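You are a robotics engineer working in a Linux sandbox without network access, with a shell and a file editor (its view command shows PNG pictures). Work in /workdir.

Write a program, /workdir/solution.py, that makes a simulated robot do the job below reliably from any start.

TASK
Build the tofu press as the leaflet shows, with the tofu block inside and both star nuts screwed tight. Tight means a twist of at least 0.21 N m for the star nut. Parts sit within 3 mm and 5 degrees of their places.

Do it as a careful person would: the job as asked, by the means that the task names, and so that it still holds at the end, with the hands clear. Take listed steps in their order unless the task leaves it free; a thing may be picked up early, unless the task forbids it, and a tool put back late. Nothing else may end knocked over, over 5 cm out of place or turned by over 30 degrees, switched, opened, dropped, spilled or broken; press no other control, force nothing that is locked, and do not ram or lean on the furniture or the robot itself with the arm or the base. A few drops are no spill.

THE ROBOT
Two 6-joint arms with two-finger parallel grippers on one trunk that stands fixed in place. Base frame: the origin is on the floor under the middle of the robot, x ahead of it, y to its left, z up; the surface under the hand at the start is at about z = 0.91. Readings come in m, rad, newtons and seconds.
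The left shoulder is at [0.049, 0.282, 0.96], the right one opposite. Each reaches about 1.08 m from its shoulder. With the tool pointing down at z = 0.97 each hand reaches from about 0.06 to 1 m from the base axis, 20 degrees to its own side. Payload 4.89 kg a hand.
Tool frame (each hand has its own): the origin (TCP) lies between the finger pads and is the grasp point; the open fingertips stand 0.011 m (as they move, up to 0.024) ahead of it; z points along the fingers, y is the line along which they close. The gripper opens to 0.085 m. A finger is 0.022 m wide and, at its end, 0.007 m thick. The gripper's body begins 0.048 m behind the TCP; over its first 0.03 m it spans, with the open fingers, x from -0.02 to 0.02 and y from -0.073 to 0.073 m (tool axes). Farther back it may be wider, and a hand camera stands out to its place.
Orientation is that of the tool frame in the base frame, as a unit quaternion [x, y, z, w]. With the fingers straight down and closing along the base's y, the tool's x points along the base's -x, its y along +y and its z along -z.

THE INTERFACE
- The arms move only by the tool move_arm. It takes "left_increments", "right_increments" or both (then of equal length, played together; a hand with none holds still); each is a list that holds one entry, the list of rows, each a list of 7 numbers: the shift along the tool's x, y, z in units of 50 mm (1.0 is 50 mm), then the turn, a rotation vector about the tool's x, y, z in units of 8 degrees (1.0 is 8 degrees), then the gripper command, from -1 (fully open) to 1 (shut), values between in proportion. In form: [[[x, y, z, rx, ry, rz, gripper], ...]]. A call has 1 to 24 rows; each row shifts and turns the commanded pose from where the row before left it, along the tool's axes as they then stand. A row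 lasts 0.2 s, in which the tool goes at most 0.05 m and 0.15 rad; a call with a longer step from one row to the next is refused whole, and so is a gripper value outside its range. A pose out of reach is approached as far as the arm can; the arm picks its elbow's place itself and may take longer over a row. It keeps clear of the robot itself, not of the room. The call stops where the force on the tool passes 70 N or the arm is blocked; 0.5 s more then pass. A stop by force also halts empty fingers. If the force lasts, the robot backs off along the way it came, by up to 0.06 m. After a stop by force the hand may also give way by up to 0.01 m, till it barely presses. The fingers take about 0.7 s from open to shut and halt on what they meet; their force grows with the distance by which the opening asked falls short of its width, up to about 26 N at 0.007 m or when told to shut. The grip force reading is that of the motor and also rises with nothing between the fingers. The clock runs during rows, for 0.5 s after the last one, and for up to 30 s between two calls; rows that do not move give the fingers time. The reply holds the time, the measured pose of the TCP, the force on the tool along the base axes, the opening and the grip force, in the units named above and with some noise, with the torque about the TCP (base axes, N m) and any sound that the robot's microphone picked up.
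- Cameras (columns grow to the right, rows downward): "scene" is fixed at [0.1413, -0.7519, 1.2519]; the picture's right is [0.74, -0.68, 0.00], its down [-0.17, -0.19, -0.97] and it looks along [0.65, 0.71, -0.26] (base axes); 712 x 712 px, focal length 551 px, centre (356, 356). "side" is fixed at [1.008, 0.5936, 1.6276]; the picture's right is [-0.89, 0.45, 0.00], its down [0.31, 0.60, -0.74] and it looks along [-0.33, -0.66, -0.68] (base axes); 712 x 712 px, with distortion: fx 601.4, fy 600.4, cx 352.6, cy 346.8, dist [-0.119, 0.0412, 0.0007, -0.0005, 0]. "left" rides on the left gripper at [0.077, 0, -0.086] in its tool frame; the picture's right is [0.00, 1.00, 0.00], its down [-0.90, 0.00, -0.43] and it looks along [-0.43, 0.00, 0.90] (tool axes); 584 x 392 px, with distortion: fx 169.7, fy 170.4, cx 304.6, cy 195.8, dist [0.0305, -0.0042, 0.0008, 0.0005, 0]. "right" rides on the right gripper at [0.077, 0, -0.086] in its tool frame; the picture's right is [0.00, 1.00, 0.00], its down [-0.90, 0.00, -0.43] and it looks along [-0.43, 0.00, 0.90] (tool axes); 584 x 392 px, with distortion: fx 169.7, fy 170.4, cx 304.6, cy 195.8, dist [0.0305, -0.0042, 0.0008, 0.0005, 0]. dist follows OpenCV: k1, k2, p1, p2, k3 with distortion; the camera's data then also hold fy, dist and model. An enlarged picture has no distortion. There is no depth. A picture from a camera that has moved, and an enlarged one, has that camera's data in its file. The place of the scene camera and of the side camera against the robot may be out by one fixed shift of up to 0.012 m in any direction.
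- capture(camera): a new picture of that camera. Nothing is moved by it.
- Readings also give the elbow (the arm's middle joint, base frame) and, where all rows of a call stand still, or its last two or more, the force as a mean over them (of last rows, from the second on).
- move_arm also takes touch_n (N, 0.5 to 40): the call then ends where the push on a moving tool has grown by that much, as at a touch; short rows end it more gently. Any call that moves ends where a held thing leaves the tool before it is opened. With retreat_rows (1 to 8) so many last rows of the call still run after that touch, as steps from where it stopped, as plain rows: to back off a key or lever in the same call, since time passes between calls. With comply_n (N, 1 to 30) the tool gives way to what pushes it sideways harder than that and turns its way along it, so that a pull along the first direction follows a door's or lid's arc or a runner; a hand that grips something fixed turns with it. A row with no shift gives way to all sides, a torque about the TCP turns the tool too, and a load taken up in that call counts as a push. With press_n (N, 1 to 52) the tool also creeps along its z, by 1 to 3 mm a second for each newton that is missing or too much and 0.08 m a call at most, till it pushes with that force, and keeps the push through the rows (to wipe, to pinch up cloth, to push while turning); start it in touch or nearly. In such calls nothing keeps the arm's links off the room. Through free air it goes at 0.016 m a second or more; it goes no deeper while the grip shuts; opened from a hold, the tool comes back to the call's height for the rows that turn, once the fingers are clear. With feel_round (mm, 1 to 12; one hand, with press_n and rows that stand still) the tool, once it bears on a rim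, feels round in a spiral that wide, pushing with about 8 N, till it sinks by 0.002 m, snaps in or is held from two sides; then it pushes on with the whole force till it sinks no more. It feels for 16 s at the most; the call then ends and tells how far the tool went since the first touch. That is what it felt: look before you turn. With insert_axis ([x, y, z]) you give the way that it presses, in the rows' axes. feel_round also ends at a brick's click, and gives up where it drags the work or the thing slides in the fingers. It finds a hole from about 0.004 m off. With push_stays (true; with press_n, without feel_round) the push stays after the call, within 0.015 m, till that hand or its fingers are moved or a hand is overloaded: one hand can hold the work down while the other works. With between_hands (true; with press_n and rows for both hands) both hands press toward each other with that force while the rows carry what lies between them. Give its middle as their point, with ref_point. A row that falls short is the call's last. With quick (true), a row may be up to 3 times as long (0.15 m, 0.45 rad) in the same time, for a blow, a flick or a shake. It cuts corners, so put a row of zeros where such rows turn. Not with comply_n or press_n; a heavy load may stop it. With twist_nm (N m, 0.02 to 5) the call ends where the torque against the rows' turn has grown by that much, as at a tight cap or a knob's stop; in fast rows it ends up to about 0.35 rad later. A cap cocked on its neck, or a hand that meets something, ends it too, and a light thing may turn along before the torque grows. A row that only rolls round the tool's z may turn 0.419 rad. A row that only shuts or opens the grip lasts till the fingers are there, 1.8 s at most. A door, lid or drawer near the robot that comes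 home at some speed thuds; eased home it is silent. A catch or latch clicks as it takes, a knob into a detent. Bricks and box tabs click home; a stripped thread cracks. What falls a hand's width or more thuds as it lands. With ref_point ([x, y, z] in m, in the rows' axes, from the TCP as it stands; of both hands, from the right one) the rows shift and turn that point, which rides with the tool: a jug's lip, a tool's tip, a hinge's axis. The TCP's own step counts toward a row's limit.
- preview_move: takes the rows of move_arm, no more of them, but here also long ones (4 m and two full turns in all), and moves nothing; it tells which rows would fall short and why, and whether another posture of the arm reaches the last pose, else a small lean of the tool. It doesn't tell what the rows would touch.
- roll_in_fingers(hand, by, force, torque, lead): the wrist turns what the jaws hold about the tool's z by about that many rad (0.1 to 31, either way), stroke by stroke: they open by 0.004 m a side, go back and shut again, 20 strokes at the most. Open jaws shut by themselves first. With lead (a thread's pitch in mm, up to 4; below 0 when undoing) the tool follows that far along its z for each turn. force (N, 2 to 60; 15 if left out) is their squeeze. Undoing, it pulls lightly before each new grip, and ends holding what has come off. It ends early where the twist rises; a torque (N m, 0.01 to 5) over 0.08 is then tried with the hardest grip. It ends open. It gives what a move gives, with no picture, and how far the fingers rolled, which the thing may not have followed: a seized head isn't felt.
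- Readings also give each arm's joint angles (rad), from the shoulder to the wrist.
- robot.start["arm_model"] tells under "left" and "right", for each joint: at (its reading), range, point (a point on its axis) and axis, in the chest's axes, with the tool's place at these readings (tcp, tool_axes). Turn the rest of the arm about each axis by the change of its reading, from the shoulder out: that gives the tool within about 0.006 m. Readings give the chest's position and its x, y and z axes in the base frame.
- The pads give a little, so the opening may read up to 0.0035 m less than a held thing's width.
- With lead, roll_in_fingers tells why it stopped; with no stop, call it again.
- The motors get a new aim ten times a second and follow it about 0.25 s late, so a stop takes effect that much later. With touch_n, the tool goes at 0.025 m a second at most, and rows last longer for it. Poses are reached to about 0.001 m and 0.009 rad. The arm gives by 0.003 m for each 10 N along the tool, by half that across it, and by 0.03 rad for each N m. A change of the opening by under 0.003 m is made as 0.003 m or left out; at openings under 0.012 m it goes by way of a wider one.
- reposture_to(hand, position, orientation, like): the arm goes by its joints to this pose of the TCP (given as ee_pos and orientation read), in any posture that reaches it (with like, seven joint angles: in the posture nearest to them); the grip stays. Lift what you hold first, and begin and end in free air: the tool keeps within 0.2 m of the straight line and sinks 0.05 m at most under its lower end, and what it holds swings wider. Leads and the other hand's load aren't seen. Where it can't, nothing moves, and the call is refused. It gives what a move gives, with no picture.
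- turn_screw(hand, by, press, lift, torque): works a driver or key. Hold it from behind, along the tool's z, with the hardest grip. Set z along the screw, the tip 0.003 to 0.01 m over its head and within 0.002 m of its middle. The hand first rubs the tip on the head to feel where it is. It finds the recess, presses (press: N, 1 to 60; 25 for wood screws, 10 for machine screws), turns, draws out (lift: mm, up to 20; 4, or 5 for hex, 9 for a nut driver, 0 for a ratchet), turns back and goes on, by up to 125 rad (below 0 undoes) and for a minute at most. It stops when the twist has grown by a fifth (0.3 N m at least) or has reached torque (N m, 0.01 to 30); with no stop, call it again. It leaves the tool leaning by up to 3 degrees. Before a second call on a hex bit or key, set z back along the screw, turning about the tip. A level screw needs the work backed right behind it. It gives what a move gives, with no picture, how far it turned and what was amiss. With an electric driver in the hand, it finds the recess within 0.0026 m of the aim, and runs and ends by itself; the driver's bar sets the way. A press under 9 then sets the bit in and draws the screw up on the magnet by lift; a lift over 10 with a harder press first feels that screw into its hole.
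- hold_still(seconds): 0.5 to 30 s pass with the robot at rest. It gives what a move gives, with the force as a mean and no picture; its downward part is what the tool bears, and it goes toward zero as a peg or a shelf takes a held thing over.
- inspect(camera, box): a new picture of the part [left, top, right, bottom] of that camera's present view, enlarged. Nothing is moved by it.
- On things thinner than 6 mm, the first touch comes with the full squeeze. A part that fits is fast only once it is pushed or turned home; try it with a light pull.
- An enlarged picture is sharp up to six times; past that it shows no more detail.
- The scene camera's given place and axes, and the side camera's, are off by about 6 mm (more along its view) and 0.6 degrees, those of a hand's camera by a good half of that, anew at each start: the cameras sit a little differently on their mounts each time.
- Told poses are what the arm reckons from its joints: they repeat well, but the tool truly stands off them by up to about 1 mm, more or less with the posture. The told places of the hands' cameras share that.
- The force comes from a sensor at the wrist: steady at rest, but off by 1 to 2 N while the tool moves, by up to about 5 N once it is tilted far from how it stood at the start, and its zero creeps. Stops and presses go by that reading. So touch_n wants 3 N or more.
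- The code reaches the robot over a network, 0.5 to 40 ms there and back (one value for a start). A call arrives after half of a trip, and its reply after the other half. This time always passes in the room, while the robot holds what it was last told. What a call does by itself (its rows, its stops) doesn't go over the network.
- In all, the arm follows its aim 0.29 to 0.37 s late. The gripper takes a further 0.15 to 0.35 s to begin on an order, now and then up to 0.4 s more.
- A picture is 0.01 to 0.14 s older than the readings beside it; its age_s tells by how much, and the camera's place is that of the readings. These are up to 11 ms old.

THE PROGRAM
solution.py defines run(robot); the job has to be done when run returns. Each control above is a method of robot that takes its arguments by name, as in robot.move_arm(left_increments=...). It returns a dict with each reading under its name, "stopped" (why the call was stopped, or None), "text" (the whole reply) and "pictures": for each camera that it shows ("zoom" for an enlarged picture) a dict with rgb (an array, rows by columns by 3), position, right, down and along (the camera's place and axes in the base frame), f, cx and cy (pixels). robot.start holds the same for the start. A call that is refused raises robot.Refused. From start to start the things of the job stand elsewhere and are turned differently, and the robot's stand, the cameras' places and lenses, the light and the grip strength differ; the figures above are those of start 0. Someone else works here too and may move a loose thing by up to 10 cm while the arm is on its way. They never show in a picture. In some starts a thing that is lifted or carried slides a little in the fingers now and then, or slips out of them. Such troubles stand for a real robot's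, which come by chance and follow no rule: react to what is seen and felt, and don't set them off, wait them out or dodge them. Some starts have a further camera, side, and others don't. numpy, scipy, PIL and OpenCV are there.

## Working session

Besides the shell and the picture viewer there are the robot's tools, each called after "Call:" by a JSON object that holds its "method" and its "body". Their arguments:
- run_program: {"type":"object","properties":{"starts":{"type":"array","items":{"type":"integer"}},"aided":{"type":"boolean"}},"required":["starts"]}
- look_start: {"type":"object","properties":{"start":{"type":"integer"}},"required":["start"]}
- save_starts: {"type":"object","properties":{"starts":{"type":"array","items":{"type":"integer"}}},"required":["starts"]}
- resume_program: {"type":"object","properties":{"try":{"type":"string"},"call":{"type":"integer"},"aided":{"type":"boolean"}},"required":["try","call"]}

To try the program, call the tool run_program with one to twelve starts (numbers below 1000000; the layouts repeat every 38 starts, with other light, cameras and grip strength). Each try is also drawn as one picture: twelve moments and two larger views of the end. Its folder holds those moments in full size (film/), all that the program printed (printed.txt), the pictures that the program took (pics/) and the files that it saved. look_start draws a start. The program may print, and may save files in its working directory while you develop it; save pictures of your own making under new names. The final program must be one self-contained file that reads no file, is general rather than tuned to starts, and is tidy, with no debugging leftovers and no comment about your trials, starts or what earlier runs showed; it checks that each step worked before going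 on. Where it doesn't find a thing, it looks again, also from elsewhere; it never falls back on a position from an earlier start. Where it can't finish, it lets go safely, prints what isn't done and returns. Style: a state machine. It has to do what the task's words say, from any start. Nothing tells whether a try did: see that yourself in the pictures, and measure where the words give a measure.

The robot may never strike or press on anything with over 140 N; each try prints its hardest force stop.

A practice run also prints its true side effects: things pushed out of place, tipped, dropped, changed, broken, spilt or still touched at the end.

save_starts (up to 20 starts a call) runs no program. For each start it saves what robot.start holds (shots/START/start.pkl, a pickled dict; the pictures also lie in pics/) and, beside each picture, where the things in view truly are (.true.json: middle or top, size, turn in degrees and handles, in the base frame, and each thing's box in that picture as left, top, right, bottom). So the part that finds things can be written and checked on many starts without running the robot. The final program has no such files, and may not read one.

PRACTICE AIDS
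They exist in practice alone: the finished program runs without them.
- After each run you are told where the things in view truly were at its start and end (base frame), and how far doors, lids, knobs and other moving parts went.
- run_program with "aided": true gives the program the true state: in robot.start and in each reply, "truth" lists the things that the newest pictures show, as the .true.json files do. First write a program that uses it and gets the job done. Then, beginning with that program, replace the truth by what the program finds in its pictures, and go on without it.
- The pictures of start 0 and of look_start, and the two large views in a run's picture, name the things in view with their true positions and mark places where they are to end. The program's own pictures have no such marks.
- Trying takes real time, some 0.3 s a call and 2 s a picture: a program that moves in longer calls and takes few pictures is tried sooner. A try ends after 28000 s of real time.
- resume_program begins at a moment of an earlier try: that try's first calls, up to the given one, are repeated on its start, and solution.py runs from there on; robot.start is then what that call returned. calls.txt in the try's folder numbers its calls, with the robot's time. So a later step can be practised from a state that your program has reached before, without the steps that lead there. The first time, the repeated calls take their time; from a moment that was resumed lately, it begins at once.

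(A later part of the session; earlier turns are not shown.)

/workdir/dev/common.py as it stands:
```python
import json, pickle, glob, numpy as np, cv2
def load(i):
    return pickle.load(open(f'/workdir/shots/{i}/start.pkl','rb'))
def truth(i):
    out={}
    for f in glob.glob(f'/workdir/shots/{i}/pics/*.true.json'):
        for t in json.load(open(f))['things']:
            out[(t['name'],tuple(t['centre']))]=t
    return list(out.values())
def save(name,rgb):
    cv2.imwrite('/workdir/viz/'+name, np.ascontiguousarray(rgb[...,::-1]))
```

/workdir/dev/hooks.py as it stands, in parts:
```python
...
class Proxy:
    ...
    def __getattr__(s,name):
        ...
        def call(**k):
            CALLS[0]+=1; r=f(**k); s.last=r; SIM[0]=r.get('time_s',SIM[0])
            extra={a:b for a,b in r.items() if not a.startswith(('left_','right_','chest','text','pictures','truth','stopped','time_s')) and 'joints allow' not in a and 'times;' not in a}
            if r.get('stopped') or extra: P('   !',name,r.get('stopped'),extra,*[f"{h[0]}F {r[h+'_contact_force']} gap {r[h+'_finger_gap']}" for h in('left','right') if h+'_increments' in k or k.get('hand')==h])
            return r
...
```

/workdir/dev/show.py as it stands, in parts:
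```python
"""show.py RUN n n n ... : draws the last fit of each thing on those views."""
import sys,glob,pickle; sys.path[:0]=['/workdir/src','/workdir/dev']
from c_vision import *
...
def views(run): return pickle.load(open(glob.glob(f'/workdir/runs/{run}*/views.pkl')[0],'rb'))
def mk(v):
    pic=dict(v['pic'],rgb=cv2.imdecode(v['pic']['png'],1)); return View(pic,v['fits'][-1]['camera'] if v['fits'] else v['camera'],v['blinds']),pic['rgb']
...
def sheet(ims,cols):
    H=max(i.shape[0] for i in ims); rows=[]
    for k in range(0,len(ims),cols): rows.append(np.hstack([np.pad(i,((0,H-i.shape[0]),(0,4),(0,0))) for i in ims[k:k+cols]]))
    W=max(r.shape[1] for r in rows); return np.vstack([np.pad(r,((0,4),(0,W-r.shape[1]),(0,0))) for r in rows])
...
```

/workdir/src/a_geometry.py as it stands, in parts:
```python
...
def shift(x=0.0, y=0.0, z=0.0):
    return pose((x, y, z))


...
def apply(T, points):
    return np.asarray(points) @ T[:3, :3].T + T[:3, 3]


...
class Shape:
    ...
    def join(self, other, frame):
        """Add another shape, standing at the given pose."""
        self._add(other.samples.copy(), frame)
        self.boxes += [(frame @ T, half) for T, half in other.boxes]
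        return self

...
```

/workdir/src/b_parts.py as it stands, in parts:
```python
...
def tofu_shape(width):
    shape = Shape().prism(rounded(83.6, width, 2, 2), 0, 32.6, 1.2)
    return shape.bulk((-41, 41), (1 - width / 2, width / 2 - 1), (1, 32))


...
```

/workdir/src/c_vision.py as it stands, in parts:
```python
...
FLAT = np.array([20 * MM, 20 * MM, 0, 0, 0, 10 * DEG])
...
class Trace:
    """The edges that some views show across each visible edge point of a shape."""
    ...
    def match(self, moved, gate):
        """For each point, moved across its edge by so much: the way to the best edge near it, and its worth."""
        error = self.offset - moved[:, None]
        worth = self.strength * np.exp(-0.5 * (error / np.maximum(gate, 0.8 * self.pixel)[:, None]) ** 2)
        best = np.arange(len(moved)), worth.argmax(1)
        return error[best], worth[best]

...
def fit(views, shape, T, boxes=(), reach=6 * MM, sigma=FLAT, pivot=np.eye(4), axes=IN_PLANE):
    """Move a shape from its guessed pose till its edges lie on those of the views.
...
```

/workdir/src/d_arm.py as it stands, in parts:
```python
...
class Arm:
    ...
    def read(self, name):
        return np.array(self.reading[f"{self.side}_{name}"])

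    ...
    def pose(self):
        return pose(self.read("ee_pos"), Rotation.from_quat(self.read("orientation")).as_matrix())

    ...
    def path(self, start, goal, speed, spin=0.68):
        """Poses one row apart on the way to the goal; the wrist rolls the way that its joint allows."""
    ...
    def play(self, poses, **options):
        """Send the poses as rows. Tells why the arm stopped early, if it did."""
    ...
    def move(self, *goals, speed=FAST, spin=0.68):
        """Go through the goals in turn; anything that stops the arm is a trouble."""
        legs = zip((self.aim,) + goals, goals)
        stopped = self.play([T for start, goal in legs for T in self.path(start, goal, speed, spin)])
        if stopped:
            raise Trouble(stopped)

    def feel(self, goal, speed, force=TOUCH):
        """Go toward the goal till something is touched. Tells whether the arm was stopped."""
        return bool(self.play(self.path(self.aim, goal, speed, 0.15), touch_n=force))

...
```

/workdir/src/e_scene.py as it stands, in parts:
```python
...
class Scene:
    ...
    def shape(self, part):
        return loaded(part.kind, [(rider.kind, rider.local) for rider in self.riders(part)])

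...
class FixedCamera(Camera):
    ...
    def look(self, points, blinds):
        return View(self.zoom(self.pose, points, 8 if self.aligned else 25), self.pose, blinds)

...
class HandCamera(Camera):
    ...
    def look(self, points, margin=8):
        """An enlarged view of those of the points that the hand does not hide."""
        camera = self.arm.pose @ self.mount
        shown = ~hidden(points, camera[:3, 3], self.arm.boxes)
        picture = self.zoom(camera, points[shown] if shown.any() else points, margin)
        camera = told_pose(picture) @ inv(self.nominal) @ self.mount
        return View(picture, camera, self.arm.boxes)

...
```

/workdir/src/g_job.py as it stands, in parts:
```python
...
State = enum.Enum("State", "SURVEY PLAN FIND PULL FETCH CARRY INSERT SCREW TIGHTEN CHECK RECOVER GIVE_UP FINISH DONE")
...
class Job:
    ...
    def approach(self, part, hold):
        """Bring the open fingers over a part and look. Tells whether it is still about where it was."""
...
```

```bash
cd /workdir; python3 dev/sumlog.py 031; for k in 1 7 19 32; do echo "-- $k"; grep -B6 -A0 "LOST" runs/031_start$k/log.txt | cut -c1-210 | grep -v " v[0-9]"; done
```

```text
031_start1 0l hand(1,-4,-1°) | 1l | 2l | 3l hand(0,-11,-4°) | 4l | 5l x0 chk0.00 {[160] carry: stopped in row 7 (left hand): the held thing left the tool; } | 6l chk0.43 | 7l | 8l chk0.00 | 9l chk0.00 | [255] The press is built.  end real 861 cpu 39
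031_start19 0l | 1l | 2l | 3l x0 chk0.00 {[106] carry: stopped in row 11 (left hand): the held thing left the tool; } | 4l | 5l | 6l hand(1,-12,1°) | 7l | 8l chk0.00 | 9l chk0.00 | [250] The press is built.  end real 813 cpu 37
031_start23 0l | 1l | 2l hand(-2,0,-0°) | 3l hand(-6,-4,2°) | 4l | 5l | 6l | 7l | 8l hand(0,-4,-1°) chk0.00 | 9l chk0.00 | [251] The press is built.  end real 877 cpu 41
031_start24 0l {[25] fetch: the long board is not where it was} {[41] plan: no way to take the long board} {[57] plan: no way to take the long board} | 1l | 2l | 3l hand(-5,-2,3°) | 4l | 5l hand(0,-3,0°) | 6l | 7l | 8l chk0.00 | 9l chk0.00 | [294] The press is built.  end real 953 cpu 69
031_start27 0l | 1l | 2l | 3l | 4l | 5l held0.53 | 6l | 7l | 8l w0.53 chk0.00 | 9l held0.53 chk0.00 | [256] The press is built.  end real 836 cpu 41
031_start29 0l | 1l | 2l | 3l | 4l | 5l | 6l | 7l | 8l chk0.00 | 9l chk0.00 | [250] The press is built.  end real 868 cpu 42
031_start32 0l | 1l x0 chk0.00 {[53] carry: stopped in row 6 (left hand): the held thing left the tool; } | 2l | 3l hand(-6,-2,4°) al0.53 | 4l | 5l x4 hand(60,-35,-15°) held0.37 | 6l | 7l | 8l hand(-0,-2,-0°) chk0.00 | 9l chk0.00 | [283] The press is built.  end real 930 cpu 45
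031_start34 0r | 1r | 2r | 3r | 4r {[158] check: the drain grid does not sit in its place} | 5r hand(14,-42,7°) held0.34 chk0.50 {[199] check: the tofu does not sit in its place} | 6r chk0.44 {[214] fetch: the fingers missed the lid} {[242] check: the lid does not sit in its place} | 7r | 8r w0.54 chk0.00 | 9r chk0.00 | [315] The press is built.  end real 944 cpu 43
031_start35 0l | 1l | 2l | 3l | 4l | 5l | 6l | 7l | 8l chk0.00 | 9l chk0.00 | [255] The press is built.  end real 880 cpu 42
031_start5 0l | 1l | 2l | 3l | 4l | 5l | 6l | 7l | 8l chk0.00 | 9l chk0.00 | [258] The press is built.  end real 917 cpu 43
031_start6 0l | 1l | 2l | 3l | 4l | 5l | 6l | 7l | 8l chk0.00 | 9l chk0.00 | [252] The press is built.  end real 873 cpu 40
031_start7 0l | 1l | 2l | 3l | 4l | 5l x0 chk0.00 {[149] fetch: stopped in row 5 (left hand): the held thing left the tool; } | 6l chk0.42 | 7l | 8l chk0.00 | 9l chk0.00 | [241] The press is built.  end real 812 cpu 37
-- 1
[156]    ! move_arm stopped in row 1 (left hand): the held thing left the tool; the commanded pose is now the measured one {} lF [0.0, 0.0, -0.2] gap 0.0493
[156]      grip 48.2 gap 0.0493 0.4
[157]      grip 44.8 gap 0.0444 3.7
[159] == CARRY step 5 left sim 280.2 real 518 cpu 31
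[160]    ! move_arm stopped in row 7 (left hand): the held thing left the tool; the commanded pose is now the measured one {} lF [0.2, 0.3, -1.0] gap 0.0444
[160] PRINT carry: stopped in row 7 (left hand): the held thing left the tool; the commanded pose is now the measured one
[160]    LOST at [488.03 -37.8  156.  ] from home [ -0.92   0.58 151.  ] gap 0.0444
-- 7
[146]      grip 51.6 gap 0.0516 0.7
[147]    ! move_arm stopped in row 1 (left hand): the held thing left the tool; the commanded pose is now the measured one {} lF [0.3, -0.2, 0.8] gap 0.0525
[147]      grip 48.2 gap 0.0525 0.0
[148]      grip 44.8 gap 0.0459 2.2
[149]    ! move_arm stopped in row 5 (left hand): the held thing left the tool; the commanded pose is now the measured one {} lF [0.1, -0.2, -1.8] gap 0.0459
[149] PRINT fetch: stopped in row 5 (left hand): the held thing left the tool; the commanded pose is now the measured one
[149]    LOST at [520.47 -27.87  16.4 ] from home [ 1.48 -1.25 11.4 ] gap 0.0459
-- 19
[102]      feel False short [ 0.14  0.05 -0.41] F [0.1 0.1 1.5] M [-0.1   0.09  0.02]
[103]      grip 0.0 gap 0.0101 31.2
[105] == CARRY step 3 left sim 198.9 real 347 cpu 24
[106]    ! move_arm stopped in row 11 (left hand): the held thing left the tool; the commanded pose is now the measured one {'heard': 'thud'} lF [0.1, 0.2, 1.3] gap 0.0
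[106] PRINT carry: stopped in row 11 (left hand): the held thing left the tool; the commanded pose is now the measured one
[106]    LOST at [841.28 351.52 161.31] from home [ -8.45 -35.2  156.31] gap 0.0
-- 32
[49]      feel False short [ 0.21 -0.02 -0.22] F [-0.9  0.8  0.1] M [-0.13 -0.1  -0.06]
[50]      grip 0.0 gap 0.0101 27.8
[52] == CARRY step 1 left sim 115.6 real 210 cpu 22
[53]    ! move_arm stopped in row 6 (left hand): the held thing left the tool; the commanded pose is now the measured one {'heard': 'thud'} lF [-0.9, -0.1, -0.9] gap 0.0
[53] PRINT carry: stopped in row 6 (left hand): the held thing left the tool; the commanded pose is now the measured one
[53]    LOST at [859.61 222.61 158.11] from home [  1.56  -1.53 153.11] gap 0.0
```

```bash
cd /workdir; for d in runs/031_*; do echo -n "${d#runs/031_} "; awk '/== FETCH step 5/,/== CARRY|== RECOVER/' $d/log.txt | grep "grip \|feel\|! " | sed 's/\[[0-9]*\] *//; s/move_arm stopped in row/STOP/; s/(left hand): the held.*{}//; s/ M \[.*//; s/feel False short//' | tr '\n' ';'; echo; done; awk '/== FETCH step 5/,/== PLAN step 6/' runs/031_start34/log.txt | cut -c1-170 | grep -v "align\|watch" | head -50
```

```text
start1  [ 0.49 -0.43  0.  ] F [0.6 0.6 1. ];grip 55.0 gap 0.0557 0.0;grip 51.6 gap 0.0516 0.8;! STOP 1  lF [0.0, 0.0, -0.2] gap 0.0493;grip 48.2 gap 0.0493 0.4;grip 44.8 gap 0.0444 3.7;
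start19  [-0.15  0.27  0.7 ] F [ 0.3  0.1 -0.2];grip 55.0 gap 0.0557 0.1;grip 51.6 gap 0.0517 0.8;! STOP 1  lF [0.7, 0.0, -0.6] gap 0.0488;grip 48.2 gap 0.0488 1.1;grip 44.8 gap 0.0448 3.0;
start23  [0.17 0.39 0.3 ] F [ 0.1 -0.2  0.1];grip 55.0 gap 0.0552 0.1;grip 51.6 gap 0.0517 1.1;grip 48.2 gap 0.0473 1.4;grip 44.8 gap 0.0451 3.9;
start24  [ 0.39  0.54 -0.3 ] F [-0.3  0.6  0. ];grip 55.0 gap 0.0553 0.0;grip 51.6 gap 0.0511 0.2;grip 48.2 gap 0.0481 1.7;grip 44.8 gap 0.0456 2.9;
start27  [-0.04 -0.78  0.5 ] F [-0.4 -0.4  0.2];grip 55.0 gap 0.0552 0.1;grip 51.6 gap 0.0517 1.1;grip 48.2 gap 0.0489 1.9;grip 44.8 gap 0.0456 3.6;
start29  [-0.2   0.23 -0.5 ] F [-0.3  0.   0.2];grip 55.0 gap 0.0556 0.2;grip 51.6 gap 0.0517 1.0;grip 48.2 gap 0.0485 1.6;grip 44.8 gap 0.0456 2.5;
start32  [ 0.08 -0.48 -0.1 ] F [-0.7  0.7 -0.4];grip 55.0 gap 0.0557 0.1;grip 51.6 gap 0.0516 0.7;grip 48.2 gap 0.0473 2.5;! STOP 1  lF [-0.6, 0.0, -0.9] gap 0.0461;grip 44.8 gap 0.0461 0.8;
start34  [ 0.08 -0.33  0.  ] F [-0.4 -0.4  0.5];grip 55.0 gap 0.0554 0.2;grip 51.6 gap 0.0515 0.4;grip 48.2 gap 0.0472 2.0;! STOP 1 (right hand): the held thing left the tool; the commanded pose is now the measured one {} rF [-0.6, 0.0, -0.2] gap 0.0456;grip 44.8 gap 0.0456 1.0;
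start35  [-0.05 -0.49 -0.2 ] F [0.4 0.  1.1];grip 55.0 gap 0.0556 0.2;grip 51.6 gap 0.052 0.3;grip 48.2 gap 0.0484 1.9;grip 44.8 gap 0.0456 2.1;
start5  [-0.16  0.82 -0.2 ] F [1.1 0.  0.4];grip 55.0 gap 0.0552 0.0;grip 51.6 gap 0.0516 0.2;grip 48.2 gap 0.048 1.9;grip 44.8 gap 0.0452 3.3;
start6  [-0.44  0.2   0.7 ] F [-0.5  0.   0.2];grip 55.0 gap 0.0556 0.2;grip 51.6 gap 0.0516 0.4;grip 48.2 gap 0.0476 2.1;grip 44.8 gap 0.0448 3.0;
start7  [-0.17 -0.43  0.1 ] F [0.2 0.  0.7];grip 55.0 gap 0.0555 0.1;grip 51.6 gap 0.0516 0.7;! STOP 1  lF [0.3, -0.2, 0.8] gap 0.0525;grip 48.2 gap 0.0525 0.0;grip 44.8 gap 0.0459 2.2;! STOP 5  lF [0.1, -0.2, -1.8] gap 0.0459;! move_arm None {'heard': 'thud'} lF [-0.2, 0.1, -0.1] gap 0.0852; [-0.43  0.28 -0.66] F [-0.1  0.1  0.4];grip 0.0 gap 0.0219 32.8;
[167] == FETCH step 5 right sim 310.7 real 547 cpu 31
[170]      v64 locate tofu r12 sup 0.64 firm 0.65 seen 1.00 d [ 1.44 -0.18  0.    0.    0.   -0.07] 
[172]      feel False short [ 0.08 -0.33  0.  ] F [-0.4 -0.4  0.5] M [ 0.07 -0.05  0.03]
[173]      grip 55.0 gap 0.0554 0.2
[174]      grip 51.6 gap 0.0515 0.4
[175]      grip 48.2 gap 0.0472 2.0
[176]    ! move_arm stopped in row 1 (right hand): the held thing left the tool; the commanded pose is now the measured one {} rF [-0.6, 0.0, -0.2] gap 0.0456
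[176]      grip 44.8 gap 0.0456 1.0
[178] == CARRY step 5 right sim 329.7 real 573 cpu 31
[181]      v65+66 observe tofu r1 sup 0.17 firm 0.13 seen 0.91 d [ 0.29  0.21  0.27  0.05  0.12 -0.03] 
[181]      v65+66 observe tofu r10 sup 0.34 firm 0.25 seen 0.92 d [ 8.97  0.29 -8.61 -0.02 -0.9   0.  ] 
[181]      part in seat [  9.24  -0.19 121.81  -0.61  -0.91   0.23] in hand [ 9.11  0.29 -8.2  -0.02 -0.98  0.  ]
[181]      truth press base off [  -5.61   -5.21 -110.89] {'yaw': -133.0, 'tilt': 0} yaw believed 46.7
[181] == INSERT step 5 right sim 334.0 real 581 cpu 31
[183]      feel False short [ 0.32 -0.08 -0.12] F [-0.4 -0.5  0.6] M [ 0.07 -0.05  0.02]
[185]      v67+68 observe tofu r1 sup 0.22 firm 0.21 seen 0.93 d [-0.96 -0.15 -0.27  0.09 -0.17 -0.02] 
[185]      v67+68 observe tofu r10 sup 0.37 firm 0.30 seen 0.95 d [-2.89  0.47 -7.48 -0.06  1.08 -0.08] 
[185]      part in seat [-2.77  1.   36.96  0.16  0.89 -0.21] in hand [  6.35   0.47 -15.72  -0.06   0.1   -0.08]
[186]      feel False short [-0.23  0.33  0.35] F [-0.4 -0.1 -0.1] M [ 0.03 -0.06  0.  ]
[188]      v69+70 observe tofu r1 sup 0.25 firm 0.19 seen 0.95 d [-0.38 -0.64 -0.3  -0.09 -0.28 -0.01] 
[188]      v69+70 observe tofu r10 sup 0.37 firm 0.37 seen 0.89 d [ 2.68  0.96 -8.24 -0.12  0.98  0.24] 
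[188]      part in seat [ 2.69  0.9  36.7  -0.02  1.    0.11] in hand [  9.01   0.96 -23.97  -0.12   1.08   0.24]
[189]      feel False short [ 0.34  0.23 -0.23] F [-0.3 -0.2 -0.1] M [ 0.04 -0.05  0.01]
[191]      v71+72 observe tofu r1 sup 0.20 firm 0.17 seen 0.97 d [-0.01 -0.04 -0.1   0.   -0.   -0.12] 
[191]      v71+72 observe tofu r10 sup 0.45 firm 0.44 seen 0.86 d [ 5.45 -1.69 -8.88 -0.15  0.31 -0.19] 
[191]      part in seat [ 5.48 -2.73 35.23  0.02  0.61 -0.31] in hand [ 14.3   -1.69 -32.95  -0.15   1.39  -0.19]
[192]      settle 1 calls, miss [[-0.2, 0.17, -0.06], [0.01, -0.03, -0.16]]
[193]      feel False short [0.04 0.47 0.67] F [-0.2 -0.1  1.1] M [ 0.02 -0.02  0.02]
[195]      v73+74 observe tofu r1 sup 0.20 firm 0.13 seen 0.77 d [-0.15 -0.16 -0.3   0.01 -0.06  0.03] 
[195]      v73+74 observe tofu r10 sup 0.48 firm 0.49 seen 0.72 d [-0.49 -0.39 -9.43 -0.05  5.73  0.01] 
[195]      part in seat [-0.03  1.39 13.18 -0.1   5.7   0.36] in hand [ 13.58  -0.39 -42.37  -0.05   7.12   0.01]
[196]      grip 58.0 gap 0.0581 0.0
[197]      truth press base off [ 0.05  1.48 10.99] {'yaw': -133.0, 'tilt': 0} yaw believed 46.8
[197] == CHECK step 5 right sim 351.1 real 614 cpu 33
[199]      v75+76 on_check tofu r1 sup 0.39 firm 0.38 seen 0.60 d [ 0.42 -0.    0.36  0.04 -0.01 -0.58] 
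[199]      v75+76 on_check tofu r10 sup 0.50 firm 0.36 seen 0.71 d [ 0.93 -1.04  8.86 -0.09  2.89 -0.21] 
[199] PRINT check: the tofu does not sit in its place
[199]    LOST at [702.19 -94.38  38.79] from home [183.13  85.9   33.79] gap 0.0581
[208] == PLAN step 6 right sim 364.8 real 637 cpu 34
```

```bash
cd /workdir; python3 - <<'E'
import sys; sys.path[:0]=['/workdir/src','/workdir/dev']
from show import *
V=views('031_start34'); W=views('031_start32')
ims=[mk(V[n])[1] for n in (64,65,77)]
import re
L=open('runs/031_start32/log.txt').read(); seg=L[L.index('== FETCH step 5'):L.index('== PLAN step 6')]
print('\n'.join(l[:150] for l in seg.splitlines() if 'align' not in l and 'watch' not in l and ' r1 ' not in l)[:3500])
ns=[int(n) for n in re.findall(r'v(\d+)\+\d+ observe tofu r10',seg)]
ims+=[mk(W[n])[1] for n in (ns[0],ns[2],ns[-1])]
save('m.png',sheet(ims,3))
E
```

```text
== FETCH step 5 left sim 253.8 real 479 cpu 29
[138]      v50 locate tofu r12 sup 0.74 firm 0.72 seen 1.00 d [ 0.39 -1.67  0.    0.    0.    0.58] 
[140]      feel False short [ 0.08 -0.48 -0.1 ] F [-0.7  0.7 -0.4] M [-0.14 -0.09  0.02]
[141]      grip 55.0 gap 0.0557 0.1
[142]      grip 51.6 gap 0.0516 0.7
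[143]      grip 48.2 gap 0.0473 2.5
[144]    ! move_arm stopped in row 1 (left hand): the held thing left the tool; the commanded pose is now the measured one {} lF [-0.6, 0.0, -0.9] gap
[144]      grip 44.8 gap 0.0461 0.8
[146] == CARRY step 5 left sim 269.6 real 502 cpu 30
[149]      v51+52 observe tofu r10 sup 0.66 firm 0.65 seen 0.90 d [ 0.04  0.7  -7.64 -0.15  0.03  0.07] 
[149]      part in seat [ -0.01   0.7  123.12   0.01   0.2    0.47] in hand [ 0.37  0.7  -7.24 -0.15  0.08  0.07]
[149]      truth tofu block off [-0.26 -0.64 -0.76] {'yaw': -135.0, 'tilt': 0} yaw believed 45.1
[149] == INSERT step 5 left sim 274.1 real 514 cpu 30
[151]      feel False short [-0.22  0.06  0.12] F [-0.4  0.4 -0.4] M [-0.07 -0.06  0.02]
[153]      v53+54 observe tofu r10 sup 0.42 firm 0.40 seen 0.87 d [ 3.46  0.03 -8.66  0.26  0.48 -0.03] 
[153]      part in seat [ 2.71 -0.48 35.91  0.39  0.58 -0.21] in hand [  3.82   0.03 -15.9    0.26   0.56  -0.03]
[154]      feel False short [-0.57 -0.   -0.05] F [-0.9  0.4 -1.1] M [-0.08 -0.13  0.01]
[156]      v55+56 observe tofu r10 sup 0.37 firm 0.37 seen 0.89 d [ 3.02 -0.71 -3.18 -0.04  6.76 -0.16] 
[156]      part in seat [ 1.35  1.2  44.84  0.07 -0.08 -0.12] in hand [  5.05   0.53 -15.7    0.07   0.53   0.02]
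[157]      settle 1 calls, miss [[0.03, 0.31, -0.32], [0.16, 0.17, -0.59]]
[158]      feel False short [-0.04 -0.17 -0.44] F [-0.7 -0.6  0.2] M [ 0.06 -0.09  0.02]
[160]      v57+58 observe tofu r10 sup 0.42 firm 0.38 seen 0.78 d [14.07 -0.15  9.88 -0.03 -9.78  0.06] 
[160]      part in seat [13.96 -0.79 31.16 -0.1  -9.99  0.34] in hand [19.21 -0.15 -5.95 -0.03 -9.25  0.06]
[162]      feel False short [-0.19  0.14 -0.27] F [-1.3  0.3  0.2] M [-0.04 -0.19  0.05]
[164]      v59+60 observe tofu r10 sup 0.40 firm 0.25 seen 0.83 d [ 4.15  0.1  -8.02  0.17  1.26 -0.16] 
[164]      part in seat [ 3.72  0.3  36.44  0.34  1.16 -0.4 ] in hand [ 24.59   0.1  -13.2    0.18  -7.99  -0.14]
[165]      feel False short [ 0.53  0.07 -0.65] F [-1.1  0.3 -0.2] M [-0.06 -0.14  0.04]
[167]      v61+62 observe tofu r10 sup 0.40 firm 0.17 seen 0.87 d [ 4.35 -0.2  -6.18 -0.31 -0.14 -0.22] 
[167]      part in seat [ 4.59 -0.74 37.58 -0.59  0.15 -0.24] in hand [ 29.76  -0.2  -18.72  -0.3   -8.13  -0.24]
[168]      feel False short [-0.32  0.14  0.23] F [-0.5 -0.1 -0.5] M [ 0.   -0.07  0.  ]
[170]      v63+64 observe tofu r10 sup 0.41 firm 0.40 seen 0.92 d [ 2.91  0.08 -3.86 -0.05  6.62 -0.02] 
[170]      part in seat [ 3.13  0.43 41.05 -0.01  6.39  0.43] in hand [ 33.18   0.08 -22.12  -0.05  -1.51  -0.02]
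[171]      settle 1 calls, miss [[0.24, -0.28, 0.62], [0.07, -0.1, 0.87]]
[172]      feel False short [ 0.07 -0.15 -0.3 ] F [-0.7  0.5 -0.2] M [-0.1  -0.11  0.01]
[174]      v65+66 observe tofu r10 sup 0.54 firm 0.47 seen 0.71 d [ 4.43 -0.13  8.73  0.2   0.09  0.15] 
[174]      part in seat [ 4.4  -0.19 30.62  0.24  0.14  0.01] in hand [ 37.38  -0.13 -13.28   0.2   -1.42   0.16]
[176]      feel False short [-0.51 -0.46 -0.4 ] F [-0.7  0.1 -0.2] M [-0.04 -0.09 -0.01]
[178]      v67+68 observe tofu r10 sup 0.44 firm 0.39 seen 0.88 d [ 5.04 -0.27 -6.19 -0.4   0.01  0.09] 
[178]      part in seat [ 5.07 -0.3  37.73 -0.35  0.
```

View /workdir/viz/m.png

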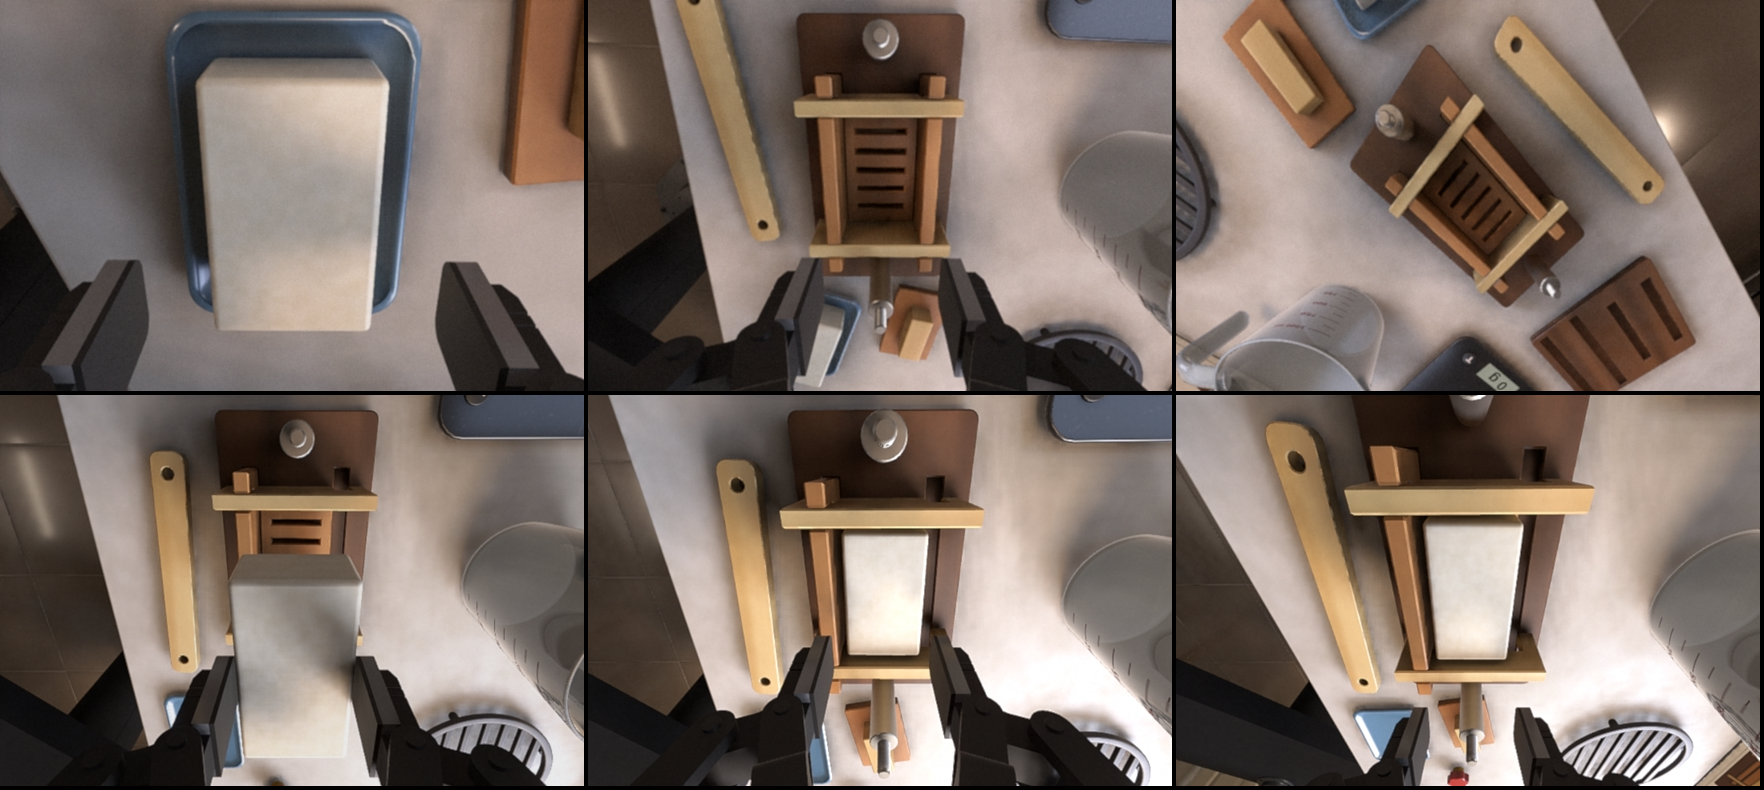

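```bash
cd /workdir; cat > dev/tw.py <<'E'
import sys,glob; sys.path[:0]=['/workdir/src','/workdir/dev']
from show import *
def width(view,T,boxes,ws=np.arange(38,55,1.)):
    R=[fit([view],tofu_shape(w),T,boxes,4*MM,FLAT) for w in ws]; k=int(np.argmax([r.support for r in R]))
    return ws[k],round(R[k].support,2)
if __name__=='__main__':
  for f in sorted(glob.glob('/workdir/runs/02[5]*/views.pkl')+glob.glob('/workdir/runs/031*/views.pkl')):
    out=[]
    for v in pickle.load(open(f,'rb')):
        F=[f0 for f0 in v['fits'] if f0['name']=='tofu' and f0['caller'] in('locate','on_check')]
        if F and v['pic']['png'] is not None and mk(v)[1].shape[0]<500: out.append((F[0]['caller'],*width(mk(v)[0],F[0]['T'],F[0]['boxes'])))
    print(f.split('/')[-2],out)
E
python3 dev/tw.py 2>&1 | sed 's/np.float64//g'
```

```text
025_start22 []
025_start28 [('locate', (52.0), 0.71), ('on_check', (51.0), 0.65)]
025_start33 [('locate', (52.0), 0.79), ('on_check', (51.0), 0.66)]
025_start9 [('locate', (52.0), 0.74)]
031_start1 [('locate', (52.0), 0.77)]
031_start19 [('locate', (52.0), 0.83), ('on_check', (51.0), 0.78)]
031_start23 [('locate', (52.0), 0.79), ('on_check', (51.0), 0.71)]
031_start24 [('locate', (52.0), 0.72), ('on_check', (52.0), 0.63)]
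031_start27 [('locate', (53.0), 0.61), ('on_check', (52.0), 0.66)]
031_start29 [('locate', (52.0), 0.78), ('on_check', (51.0), 0.7)]
031_start32 [('locate', (52.0), 0.76), ('on_check', (49.0), 0.72)]
031_start34 [('locate', (52.0), 0.69), ('on_check', (49.0), 0.52)]
031_start35 [('locate', (52.0), 0.7), ('on_check', (52.0), 0.66)]
031_start5 [('locate', (52.0), 0.81), ('on_check', (52.0), 0.69)]
031_start6 [('locate', (52.0), 0.73), ('on_check', (52.0), 0.7)]
031_start7 [('locate', (52.0), 0.82)]
```

```bash
cd /workdir; cat > dev/x5.py <<'E'
"""Tofu squeeze experiments."""
import sys,os; sys.path[:0]=['/workdir/src','/workdir/dev']
import hooks
from hooks import *
def width(job):
    part=job.part; view=job.camera.look(part.points,10); T=part.pose; out=[]
    r=max(((c_vision.fit([view],tofu_shape(w),T,(),3*MM,FLAT),w) for w in np.arange(40,54,1.5)),key=lambda r:r[0].support)
    T,w=r[0].pose,r[1]
    for _ in range(2):
        tr=Trace([view],tofu_shape(w),T,(),2*MM); e,wt=tr.match(np.zeros(len(tr.weight)),.8*MM)
        y=apply(inv(T),tr.points)[:,1]; J=(tr.lever@T[:3,1]); A=np.c_[J,J*y/(w*MM)]*np.sqrt(wt)[:,None]
        s=np.linalg.lstsq(A,e*np.sqrt(wt),rcond=None)[0]; w+=s[1]/MM; T=T@shift(y=s[0])
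    part.put(T,None); return round(w,2)
def rows(arm,openings,**k):
    arm.reading=arm.robot.move_arm(**{arm.side+'_increments':[[[0,0,0,0,0,0,1-2*o*MM/OPENING] for o in openings]]},**k); arm.opening=openings[-1]*MM
    return f"{openings[-1]}:{arm.gap/MM:.1f}/{float(arm.read('gripper_force')):.1f}"+('!' if arm.reading['stopped'] else '')
def make(profiles,lift=False):
    class X(Job):
        def on_fetch(s):
            part,plan,arm=s.part,s.plan,s.arm
            s.approach(part,plan); goal=part.pose@plan.tool
            arm.move(shift(z=20*MM)@goal,speed=CARRY); arm.feel(goal,SLOW); print('width',width(s))
            for prof in profiles:
                out=[rows(arm,o if isinstance(o,list) else [o]) for o in prof]
                out.append(rows(arm,[arm.opening/MM]*5))
                if lift:
                    f0=arm.read('contact_force')[2]; st=arm.play(arm.path(arm.aim,shift(z=8*MM)@goal,SLOW)+[shift(z=8*MM)@goal]*4)
                    out.append(f"lift {arm.read('contact_force')[2]-f0:.1f} {'LOST' if st else ''}"); arm.play(arm.path(arm.aim,goal,SLOW))
                rows(arm,[62]); rows(arm,[62]*5); print(' '.join(out),'-> width',width(s))
            return State.DONE
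    return X
E
cat > solution.py <<'E'
import sys; sys.path[:0]=['/workdir/dev']
from x5 import *
def run(robot): hooks.run(robot,make([[54,51],[53,50],[52.5,49.5],[54,51,47.9],[56,48.5],[53.2,50.1,47],[56,47],[54.3,51.2,48.1,45],[55,51.6,48.2,44.8],[55,51.6,48.2,44.8],[56,45]],True),'/workdir/runs/031_start34/states/167.pkl')
E
```

```text
(no output)
```

Call:
{"method": "resume_program", "body": {"try": "031_start34", "call": 167, "aided": true}}

```text
start 34: the program ran to its end; ended at 464 s after 102 calls; force stops 0; side effects: tp tofu broken; picture: runs/032_start34/film.png
truly, at the start (base frame, m): press base middle [0.701, -0.093, 0.967], turned -133.0 degrees; long mould board middle [0.883, 0.076, 0.943], turned -138.0 degrees; short mould board middle [0.825, 0.142, 0.94], turned -138.0 degrees; long mould board middle [0.912, 0.043, 0.943], turned -138.0 degrees; short mould board middle [0.854, 0.109, 0.94], turned -138.0 degrees; drain grid middle [0.506, -0.368, 0.914], turned -124.0 degrees; tofu block middle [0.521, -0.179, 0.931], turned -152.0 degrees; pressing lid middle [0.607, -0.245, 0.926], turned -147.0 degrees; press bar middle [0.637, 0.009, 0.917], turned -126.0 degrees; star nut middle [0.376, -0.271, 0.921], turned 8.0 degrees; star nut middle [0.427, -0.306, 0.921], turned -121.0 degrees; tofu dish middle [0.521, -0.179, 0.915], turned -152.0 degrees; trivet middle [0.672, -0.431, 0.919], turned -135.0 degrees; measuring jug middle [0.834, -0.269, 0.982], turned -105.0 degrees
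truly, at the end (base frame, m): press base middle [0.701, -0.093, 0.967], turned -133.0 degrees; long mould board middle [0.726, -0.116, 0.952], turned -133.0 degrees; short mould board middle [0.666, -0.13, 0.955], turned 137.0 degrees; long mould board middle [0.676, -0.07, 0.952], turned -133.0 degrees; short mould board middle [0.735, -0.056, 0.955], turned 137.0 degrees; drain grid middle [0.701, -0.094, 0.934], turned -133.0 degrees; tofu block middle [0.519, -0.18, 0.931], turned -152.0 degrees; pressing lid middle [0.607, -0.245, 0.926], turned -147.0 degrees; press bar middle [0.637, 0.009, 0.917], turned -126.0 degrees; star nut middle [0.376, -0.271, 0.921], turned 8.0 degrees; star nut middle [0.427, -0.306, 0.921], turned -121.0 degrees; tofu dish middle [0.521, -0.179, 0.915], turned -152.0 degrees; trivet middle [0.672, -0.431, 0.919], turned -135.0 degrees; measuring jug middle [0.834, -0.269, 0.982], turned -105.0 degrees; kitchen scale tare button middle [0.883, -0.098, 0.929], slid to -0.0 (shut 0.0, open 0.002); board rack middle [0.869, 0.092, 0.917], turned -138.0 degrees
truly, parts that move: kitchen scale tare button slides from 0 (shut) to 2 (open) mm: -0 at the start, -0 to -0 on the way, -0 at the end
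width 52.24
54:54.2/0.1 51:51.5/0.6 51.0:51.5/0.8 lift -0.5  -> width 52.23
53:53.4/0.1 50:49.1/0.7 50.0:49.1/0.6 lift -2.1  -> width 52.18
52.5:52.3/0.0 49.5:49.5/1.2 49.5:49.5/0.9 lift -2.2  -> width 52.15
54:54.2/0.0 51:51.5/0.3 47.9:48.4/1.0! 47.9:48.0/0.4 lift -0.4  -> width 50.68
56:56.9/0.1 48.5:48.8/0.5 48.5:48.8/0.9 lift -1.4  -> width 50.68
53.2:53.0/0.2 50.1:50.3/0.7 47:45.2/2.9 47.0:45.2/2.3 lift -2.5  -> width 50.66
56:56.2/0.0 47:46.8/3.0 47.0:46.4/1.9 lift -3.9  -> width 50.67
54.3:54.2/0.1 51.2:51.1/0.0 48.1:47.6/1.0 45:44.5/2.9 45.0:44.5/2.8 lift -1.9  -> width 50.76
55:55.4/0.0 51.6:51.1/0.0 48.2:47.2/1.1 44.8:44.1/3.0 44.8:44.1/2.4 lift -3.1  -> width 50.63
55:55.4/0.1 51.6:51.9/0.1 48.2:48.4/1.1 44.8:43.7/3.8 44.8:43.7/3.7 lift -5.3  -> width 50.67
56:56.6/0.0 45:45.6/1.1! 45.0:45.2/0.9 lift -2.5  -> width 47.87
```

```bash
cd /workdir; cat >> dev/x5.py <<'E'
def stats(families,reps,free=()):
    class X(Job):
        def on_fetch(s):
            part,plan,arm=s.part,s.plan,s.arm
            s.approach(part,plan); goal=part.pose@plan.tool
            for prof in free: print('free',' '.join(rows(arm,o if isinstance(o,list) else [o]) for o in prof))
            rows(arm,[70])
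            arm.move(shift(z=20*MM)@goal,speed=CARRY); arm.feel(goal,SLOW); w=width(s); rows(arm,[58])
            for rep in range(reps):
              for name,prof in families.items():
                out=[]
                for o in prof:
                    r=rows(arm,[w-d for d in (o if isinstance(o,list) else [o])]); out.append(f"{w-arm.gap/MM:.1f}/{r.split('/')[1]}")
                rows(arm,[w+6]); rows(arm,[w+6]*3); v=width(s); print(name,' '.join(out),f'dent {w-v:.1f}' if w-v>.3 else ''); w=v
            print(w)
            return State.DONE
    return X
E
cat > solution.py <<'E'
import sys; sys.path[:0]=['/workdir/dev']
from x5 import *
F={'A':[.5,3.55,6.6],'Z':[1,[-2.1,2.3],[-.8,3.6],[.5,4.9],[1.8,6.2]],'R':[[-2,-1.5,-1,-.5,0,.5,1,1.5,2,2.5,3,3.5,4,4.5,5,5.5,6,6.5]]}
def run(robot): hooks.run(robot,stats(F,5,[[70,69,68,67,66,65,64,63],[70,68.4,66.8,65.2,63.6],[70,[69.5,69,68.5,68],[67.5,67,66.5,66],[65.5,65]],[70,[73.1,69],[72.1,68],[71.1,67]]]),'/workdir/runs/031_start34/states/167.pkl')
E
```

```text
(no output)
```

Call:
{"method": "resume_program", "body": {"try": "031_start34", "call": 167, "aided": true}}

```text
start 34: the program ran to its end; ended at 492 s after 119 calls; force stops 0; side effects: tp tofu broken; picture: runs/033_start34/film.png
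truly, at the start (base frame, m): press base middle [0.701, -0.093, 0.967], turned -133.0 degrees; long mould board middle [0.883, 0.076, 0.943], turned -138.0 degrees; short mould board middle [0.825, 0.142, 0.94], turned -138.0 degrees; long mould board middle [0.912, 0.043, 0.943], turned -138.0 degrees; short mould board middle [0.854, 0.109, 0.94], turned -138.0 degrees; drain grid middle [0.506, -0.368, 0.914], turned -124.0 degrees; tofu block middle [0.521, -0.179, 0.931], turned -152.0 degrees; pressing lid middle [0.607, -0.245, 0.926], turned -147.0 degrees; press bar middle [0.637, 0.009, 0.917], turned -126.0 degrees; star nut middle [0.376, -0.271, 0.921], turned 8.0 degrees; star nut middle [0.427, -0.306, 0.921], turned -121.0 degrees; tofu dish middle [0.521, -0.179, 0.915], turned -152.0 degrees; trivet middle [0.672, -0.431, 0.919], turned -135.0 degrees; measuring jug middle [0.834, -0.269, 0.982], turned -105.0 degrees
truly, at the end (base frame, m): press base middle [0.701, -0.093, 0.967], turned -133.0 degrees; long mould board middle [0.726, -0.116, 0.952], turned -133.0 degrees; short mould board middle [0.666, -0.13, 0.955], turned 137.0 degrees; long mould board middle [0.676, -0.07, 0.952], turned -133.0 degrees; short mould board middle [0.735, -0.056, 0.955], turned 137.0 degrees; drain grid middle [0.701, -0.094, 0.934], turned -133.0 degrees; tofu block middle [0.52, -0.179, 0.931], turned -152.0 degrees; pressing lid middle [0.607, -0.245, 0.926], turned -147.0 degrees; press bar middle [0.637, 0.009, 0.917], turned -126.0 degrees; star nut middle [0.376, -0.271, 0.921], turned 8.0 degrees; star nut middle [0.427, -0.306, 0.921], turned -121.0 degrees; tofu dish middle [0.521, -0.179, 0.915], turned -152.0 degrees; trivet middle [0.672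, -0.431, 0.919], turned -135.0 degrees; measuring jug middle [0.834, -0.269, 0.982], turned -105.0 degrees; kitchen scale tare button middle [0.883, -0.098, 0.929], slid to -0.0 (shut 0.0, open 0.002); board rack middle [0.869, 0.092, 0.917], turned -138.0 degrees
truly, parts that move: kitchen scale tare button slides from 0 (shut) to 2 (open) mm: -0 at the start, -0 to -0 on the way, -0 at the end
free 70:70.6/0.0 69:70.6/0.0 68:67.1/0.1 67:67.1/0.1 66:67.1/0.1 65:64.4/0.1 64:64.4/0.1 63:64.4/0.1
free 70:70.6/0.1 68.4:70.6/0.0 66.8:67.1/0.1 65.2:64.4/0.0 63.6:64.4/0.1
free 70:70.6/0.0 68:67.1/0.1 66:67.1/0.0 65:64.4/0.1
free 70:70.6/0.1 69:69.0/0.1 68:68.3/0.0 67:67.5/0.0
A 0.8/0.5 3.5/0.9! 7.4/3.2 dent 0.4
Z 1.1/0.5 2.4/0.4 3.0/0.6 5.5/1.7 7.0/3.1 
R 5.6/1.0 dent 2.9
A 0.7/0.2 5.0/1.8 6.6/3.6 
Z 0.7/0.4 4.6/2.7 3.5/1.0 4.6/1.2 5.8/3.5 
R 8.1/5.2 
A 0.2/0.3 4.5/1.8 6.5/3.0 
Z 0.7/0.6 2.3/0.9 4.6/1.9! 5.8/2.8 5.4/2.7 
R -3.3/0.1! 
A -0.1/0.1 2.6/0.3! 4.1/0.0! dent 2.9
Z 0.9/0.8 1.6/0.7! 3.2/1.2 5.5/3.3! 7.9/5.5 
R 6.7/3.2 dent 1.2
A 0.5/0.6 4.8/2.6 6.8/3.9 
Z 1.0/0.5 1.4/1.3! 4.5/3.2! 4.1/1.9 -3.7/0.9! 
R 5.4/2.2 dent 1.9
42.88
```

```bash
cd /workdir; cat >> dev/x5.py <<'E'
def mrows(arm,openings):
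    R=[[.004*(-1)**k,0,0,0,0,0,1-2*o*MM/OPENING] for k,o in enumerate(openings)]
    arm.reading=arm.robot.move_arm(**{arm.side+'_increments':[R]}); arm.opening=openings[-1]*MM
    return f"{openings[-1]}:{arm.gap/MM:.1f}/{float(arm.read('gripper_force')):.1f}"+('!' if arm.reading['stopped'] else '')
def stats2(families,reps,spring=False):
    class X(Job):
        def on_fetch(s):
            part,plan,arm=s.part,s.plan,s.arm
            s.approach(part,plan); goal=part.pose@plan.tool
            arm.move(shift(z=20*MM)@goal,speed=CARRY); arm.feel(goal,SLOW); w=width(s); rows(arm,[58]); log=collections.defaultdict(list)
            for rep in range(reps):
              for name,prof in families.items():
                out=[]
                for o in prof:
                    r=(mrows if isinstance(o,tuple) else rows)(arm,[w-d for d in (o if isinstance(o,(list,tuple)) else [o])]); out.append(f"{w-arm.gap/MM:.1f}"+'!'*('!' in r))
                out.append(r.split('/')[1].strip('!')+'N')
                t0=arm.reading['time_s']; rows(arm,[w+6])
                if spring and rep==0: out.append(f"spring {arm.reading['time_s']-t0:.1f}s {w-width(s):.1f}")
                rows(arm,[w+6]*3); v=width(s); log[name].append(' '.join(out)+(f' DENT {w-v:.1f}' if w-v>.3 else '')); w=v
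            for name in log: print(name,' | '.join(log[name]))
            print(w)
            return State.DONE
    return X
E
cat > solution.py <<'E'
import sys; sys.path[:0]=['/workdir/dev']
from x5 import *
F={'Z':[1,[-2.1,2.3],[-.8,3.6],[.5,4.9],[1.8,6.2]],'M':[1,(-2.1,2.3),(-.8,3.6),(.5,4.9),(1.8,6.2)],'S3':[3],'S2':[-1.2,2]}
def run(robot): hooks.run(robot,stats2(F,10,True),'/workdir/runs/031_start34/states/167.pkl')
E
```

```text
(no output)
```

Call:
{"method": "resume_program", "body": {"try": "031_start34", "call": 167, "aided": true}}

```text
start 34: the program ran to its end; ended at 667 s after 261 calls; force stops 0; side effects: tp tofu broken; picture: runs/034_start34/film.png
truly, at the start (base frame, m): press base middle [0.701, -0.093, 0.967], turned -133.0 degrees; long mould board middle [0.883, 0.076, 0.943], turned -138.0 degrees; short mould board middle [0.825, 0.142, 0.94], turned -138.0 degrees; long mould board middle [0.912, 0.043, 0.943], turned -138.0 degrees; short mould board middle [0.854, 0.109, 0.94], turned -138.0 degrees; drain grid middle [0.506, -0.368, 0.914], turned -124.0 degrees; tofu block middle [0.521, -0.179, 0.931], turned -152.0 degrees; pressing lid middle [0.607, -0.245, 0.926], turned -147.0 degrees; press bar middle [0.637, 0.009, 0.917], turned -126.0 degrees; star nut middle [0.376, -0.271, 0.921], turned 8.0 degrees; star nut middle [0.427, -0.306, 0.921], turned -121.0 degrees; tofu dish middle [0.521, -0.179, 0.915], turned -152.0 degrees; trivet middle [0.672, -0.431, 0.919], turned -135.0 degrees; measuring jug middle [0.834, -0.269, 0.982], turned -105.0 degrees
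truly, at the end (base frame, m): press base middle [0.701, -0.093, 0.967], turned -133.0 degrees; long mould board middle [0.726, -0.116, 0.952], turned -133.0 degrees; short mould board middle [0.666, -0.13, 0.955], turned 137.0 degrees; long mould board middle [0.676, -0.07, 0.952], turned -133.0 degrees; short mould board middle [0.735, -0.056, 0.955], turned 137.0 degrees; drain grid middle [0.701, -0.094, 0.934], turned -133.0 degrees; tofu block middle [0.52, -0.178, 0.931], turned -152.0 degrees; pressing lid middle [0.607, -0.245, 0.926], turned -147.0 degrees; press bar middle [0.637, 0.009, 0.917], turned -126.0 degrees; star nut middle [0.376, -0.271, 0.921], turned 8.0 degrees; star nut middle [0.427, -0.306, 0.921], turned -121.0 degrees; tofu dish middle [0.521, -0.179, 0.915], turned -152.0 degrees; trivet middle [0.672, -0.431, 0.919], turned -135.0 degrees; measuring jug middle [0.834, -0.269, 0.982], turned -105.0 degrees; kitchen scale tare button middle [0.883, -0.098, 0.929], slid to -0.0 (shut 0.0, open 0.002); board rack middle [0.869, 0.092, 0.917], turned -138.0 degrees
truly, parts that move: kitchen scale tare button slides from 0 (shut) to 2 (open) mm: -0 at the start, -0 to -0 on the way, -0 at the end
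Z 0.8 2.4 4.3! 6.3 6.7 2.9N spring 1.5s 0.1 | 0.4 2.0 3.4 4.6 7.8 3.6N | 1.0 1.7 3.3 4.1! 5.6 2.3N DENT 1.5 | 0.3 2.3 3.9 6.2 5.4! 0.5N DENT 3.1 | 0.3 2.2 0.7! 5.0 4.6! 4.4N | 0.3 1.8 3.4 4.2! 6.1 3.0N | 1.2 2.0 3.5 3.9! 6.7 2.4N DENT 0.7 | 0.6 2.2 3.7 4.5 6.1 0.0N | 1.4 2.1 4.1 4.9 5.6 0.1N | 0.6 1.8 2.9 4.5 6.5 0.1N
M 0.7 2.3 4.6! 5.4 7.7 3.9N spring 1.4s 0.2 | 0.7 3.3 4.5 4.1! 7.0 1.8N DENT 1.7 | 0.2 1.8! 3.4 6.1 7.7 4.4N | 0.4 3.1 3.1! 5.0! 2.7 0.6N DENT 2.8 | 0.3 1.9 4.6 5.0! 6.5 2.8N DENT 1.4 | 0.4 9.0! 4.3 5.9 2.8! 9.6N DENT 1.6 | 1.3 -7.7! 4.0 4.8! 6.0 2.9N | 1.0 2.5 3.7 4.5 6.0 0.2N DENT 2.7 | 0.8 2.3 3.5 4.3 6.2 0.1N DENT 2.5 | 0.6 2.6 3.3 4.1 6.1 0.1N
S3 2.7 0.6N spring 1.3s 0.1 | 2.9 1.0N | 2.7 0.4N | 2.6 0.9N | 2.4! 1.4N | 3.5 1.6N | 2.4 0.1N | 2.6 0.1N | 2.6 0.0N | 2.9 0.0N DENT 2.8
S2 -1.3 3.3 1.3N spring 1.3s -0.0 | -1.0 1.4! 0.1N | -1.3 3.4 1.0N | -0.9 1.5 0.5N | -1.6 3.1 0.9N | -1.5 3.5 1.0N | -1.7 2.2 0.0N DENT 1.6 | -1.2 1.5 0.0N | -1.2 1.9 0.0N | -1.8 2.1 0.0N
50.5
```

```bash
cd /workdir; cat >> dev/x5.py <<'E'
def holding(overlaps):
    class X(Job):
        def on_fetch(s):
            part,plan,arm=s.part,s.plan,s.arm
            s.approach(part,plan); goal=shift(z=-5*MM)@part.pose@plan.tool
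            arm.move(shift(z=20*MM)@goal,speed=CARRY); arm.feel(goal,SLOW); w=width(s); rows(arm,[58])
            def fz(): arm.play([arm.aim]*6); return float(arm.read('contact_force')[2])
            for d in overlaps:
                f0=fz(); r=rows(arm,[w-d]); out=[f"d {d} got {w-arm.gap/MM:.1f} {r.split('/')[1]}N"]
                st=arm.play(arm.path(arm.aim,shift(z=15*MM)@goal,SLOW)); out.append(f"weight {fz()-f0:.1f}"+' LOST'*bool(st))
                for k in range(2):
                    r=c_vision.fit([s.camera.look(apply(shift(z=15*MM),part.points))],tofu_shape(arm.gap/MM-.5),shift(z=14*MM)@part.pose,(),6*MM,SLID,axes=UPRIGHT)
                    out.append(f"slid {(arm.pose[2,3]-goal[2,3]-(r.pose-part.pose)[2,3])/MM:.1f} ({r.support:.2f})")
                    if k==0: arm.play([shift(0,0,(15+z)*MM)@goal for z in (0,10,35,45,45,35,10,0)*3]+[shift(z=15*MM)@goal]*40)
                arm.play(arm.path(arm.aim,goal,SLOW))
                for z in (2,4,6): arm.play(arm.path(arm.aim,shift(z=-z*MM)@goal,CREEP)); out.append(f"{fz()-f0:.1f}")
                rows(arm,[w+6]); arm.move(goal,speed=SLOW); v=width(s); print(' '.join(out),f' DENT {w-v:.1f}' if w-v>.3 else ''); w=v
            return State.DONE
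    return X
E
cat > solution.py <<'E'
import sys; sys.path[:0]=['/workdir/dev']
from x5 import *
def run(robot): hooks.run(robot,holding([1.5,2,2.5,3,3,3.5,3.5,4,4,4.5,5,6.5]),'/workdir/runs/031_start34/states/167.pkl')
E
```

```text
(no output)
```

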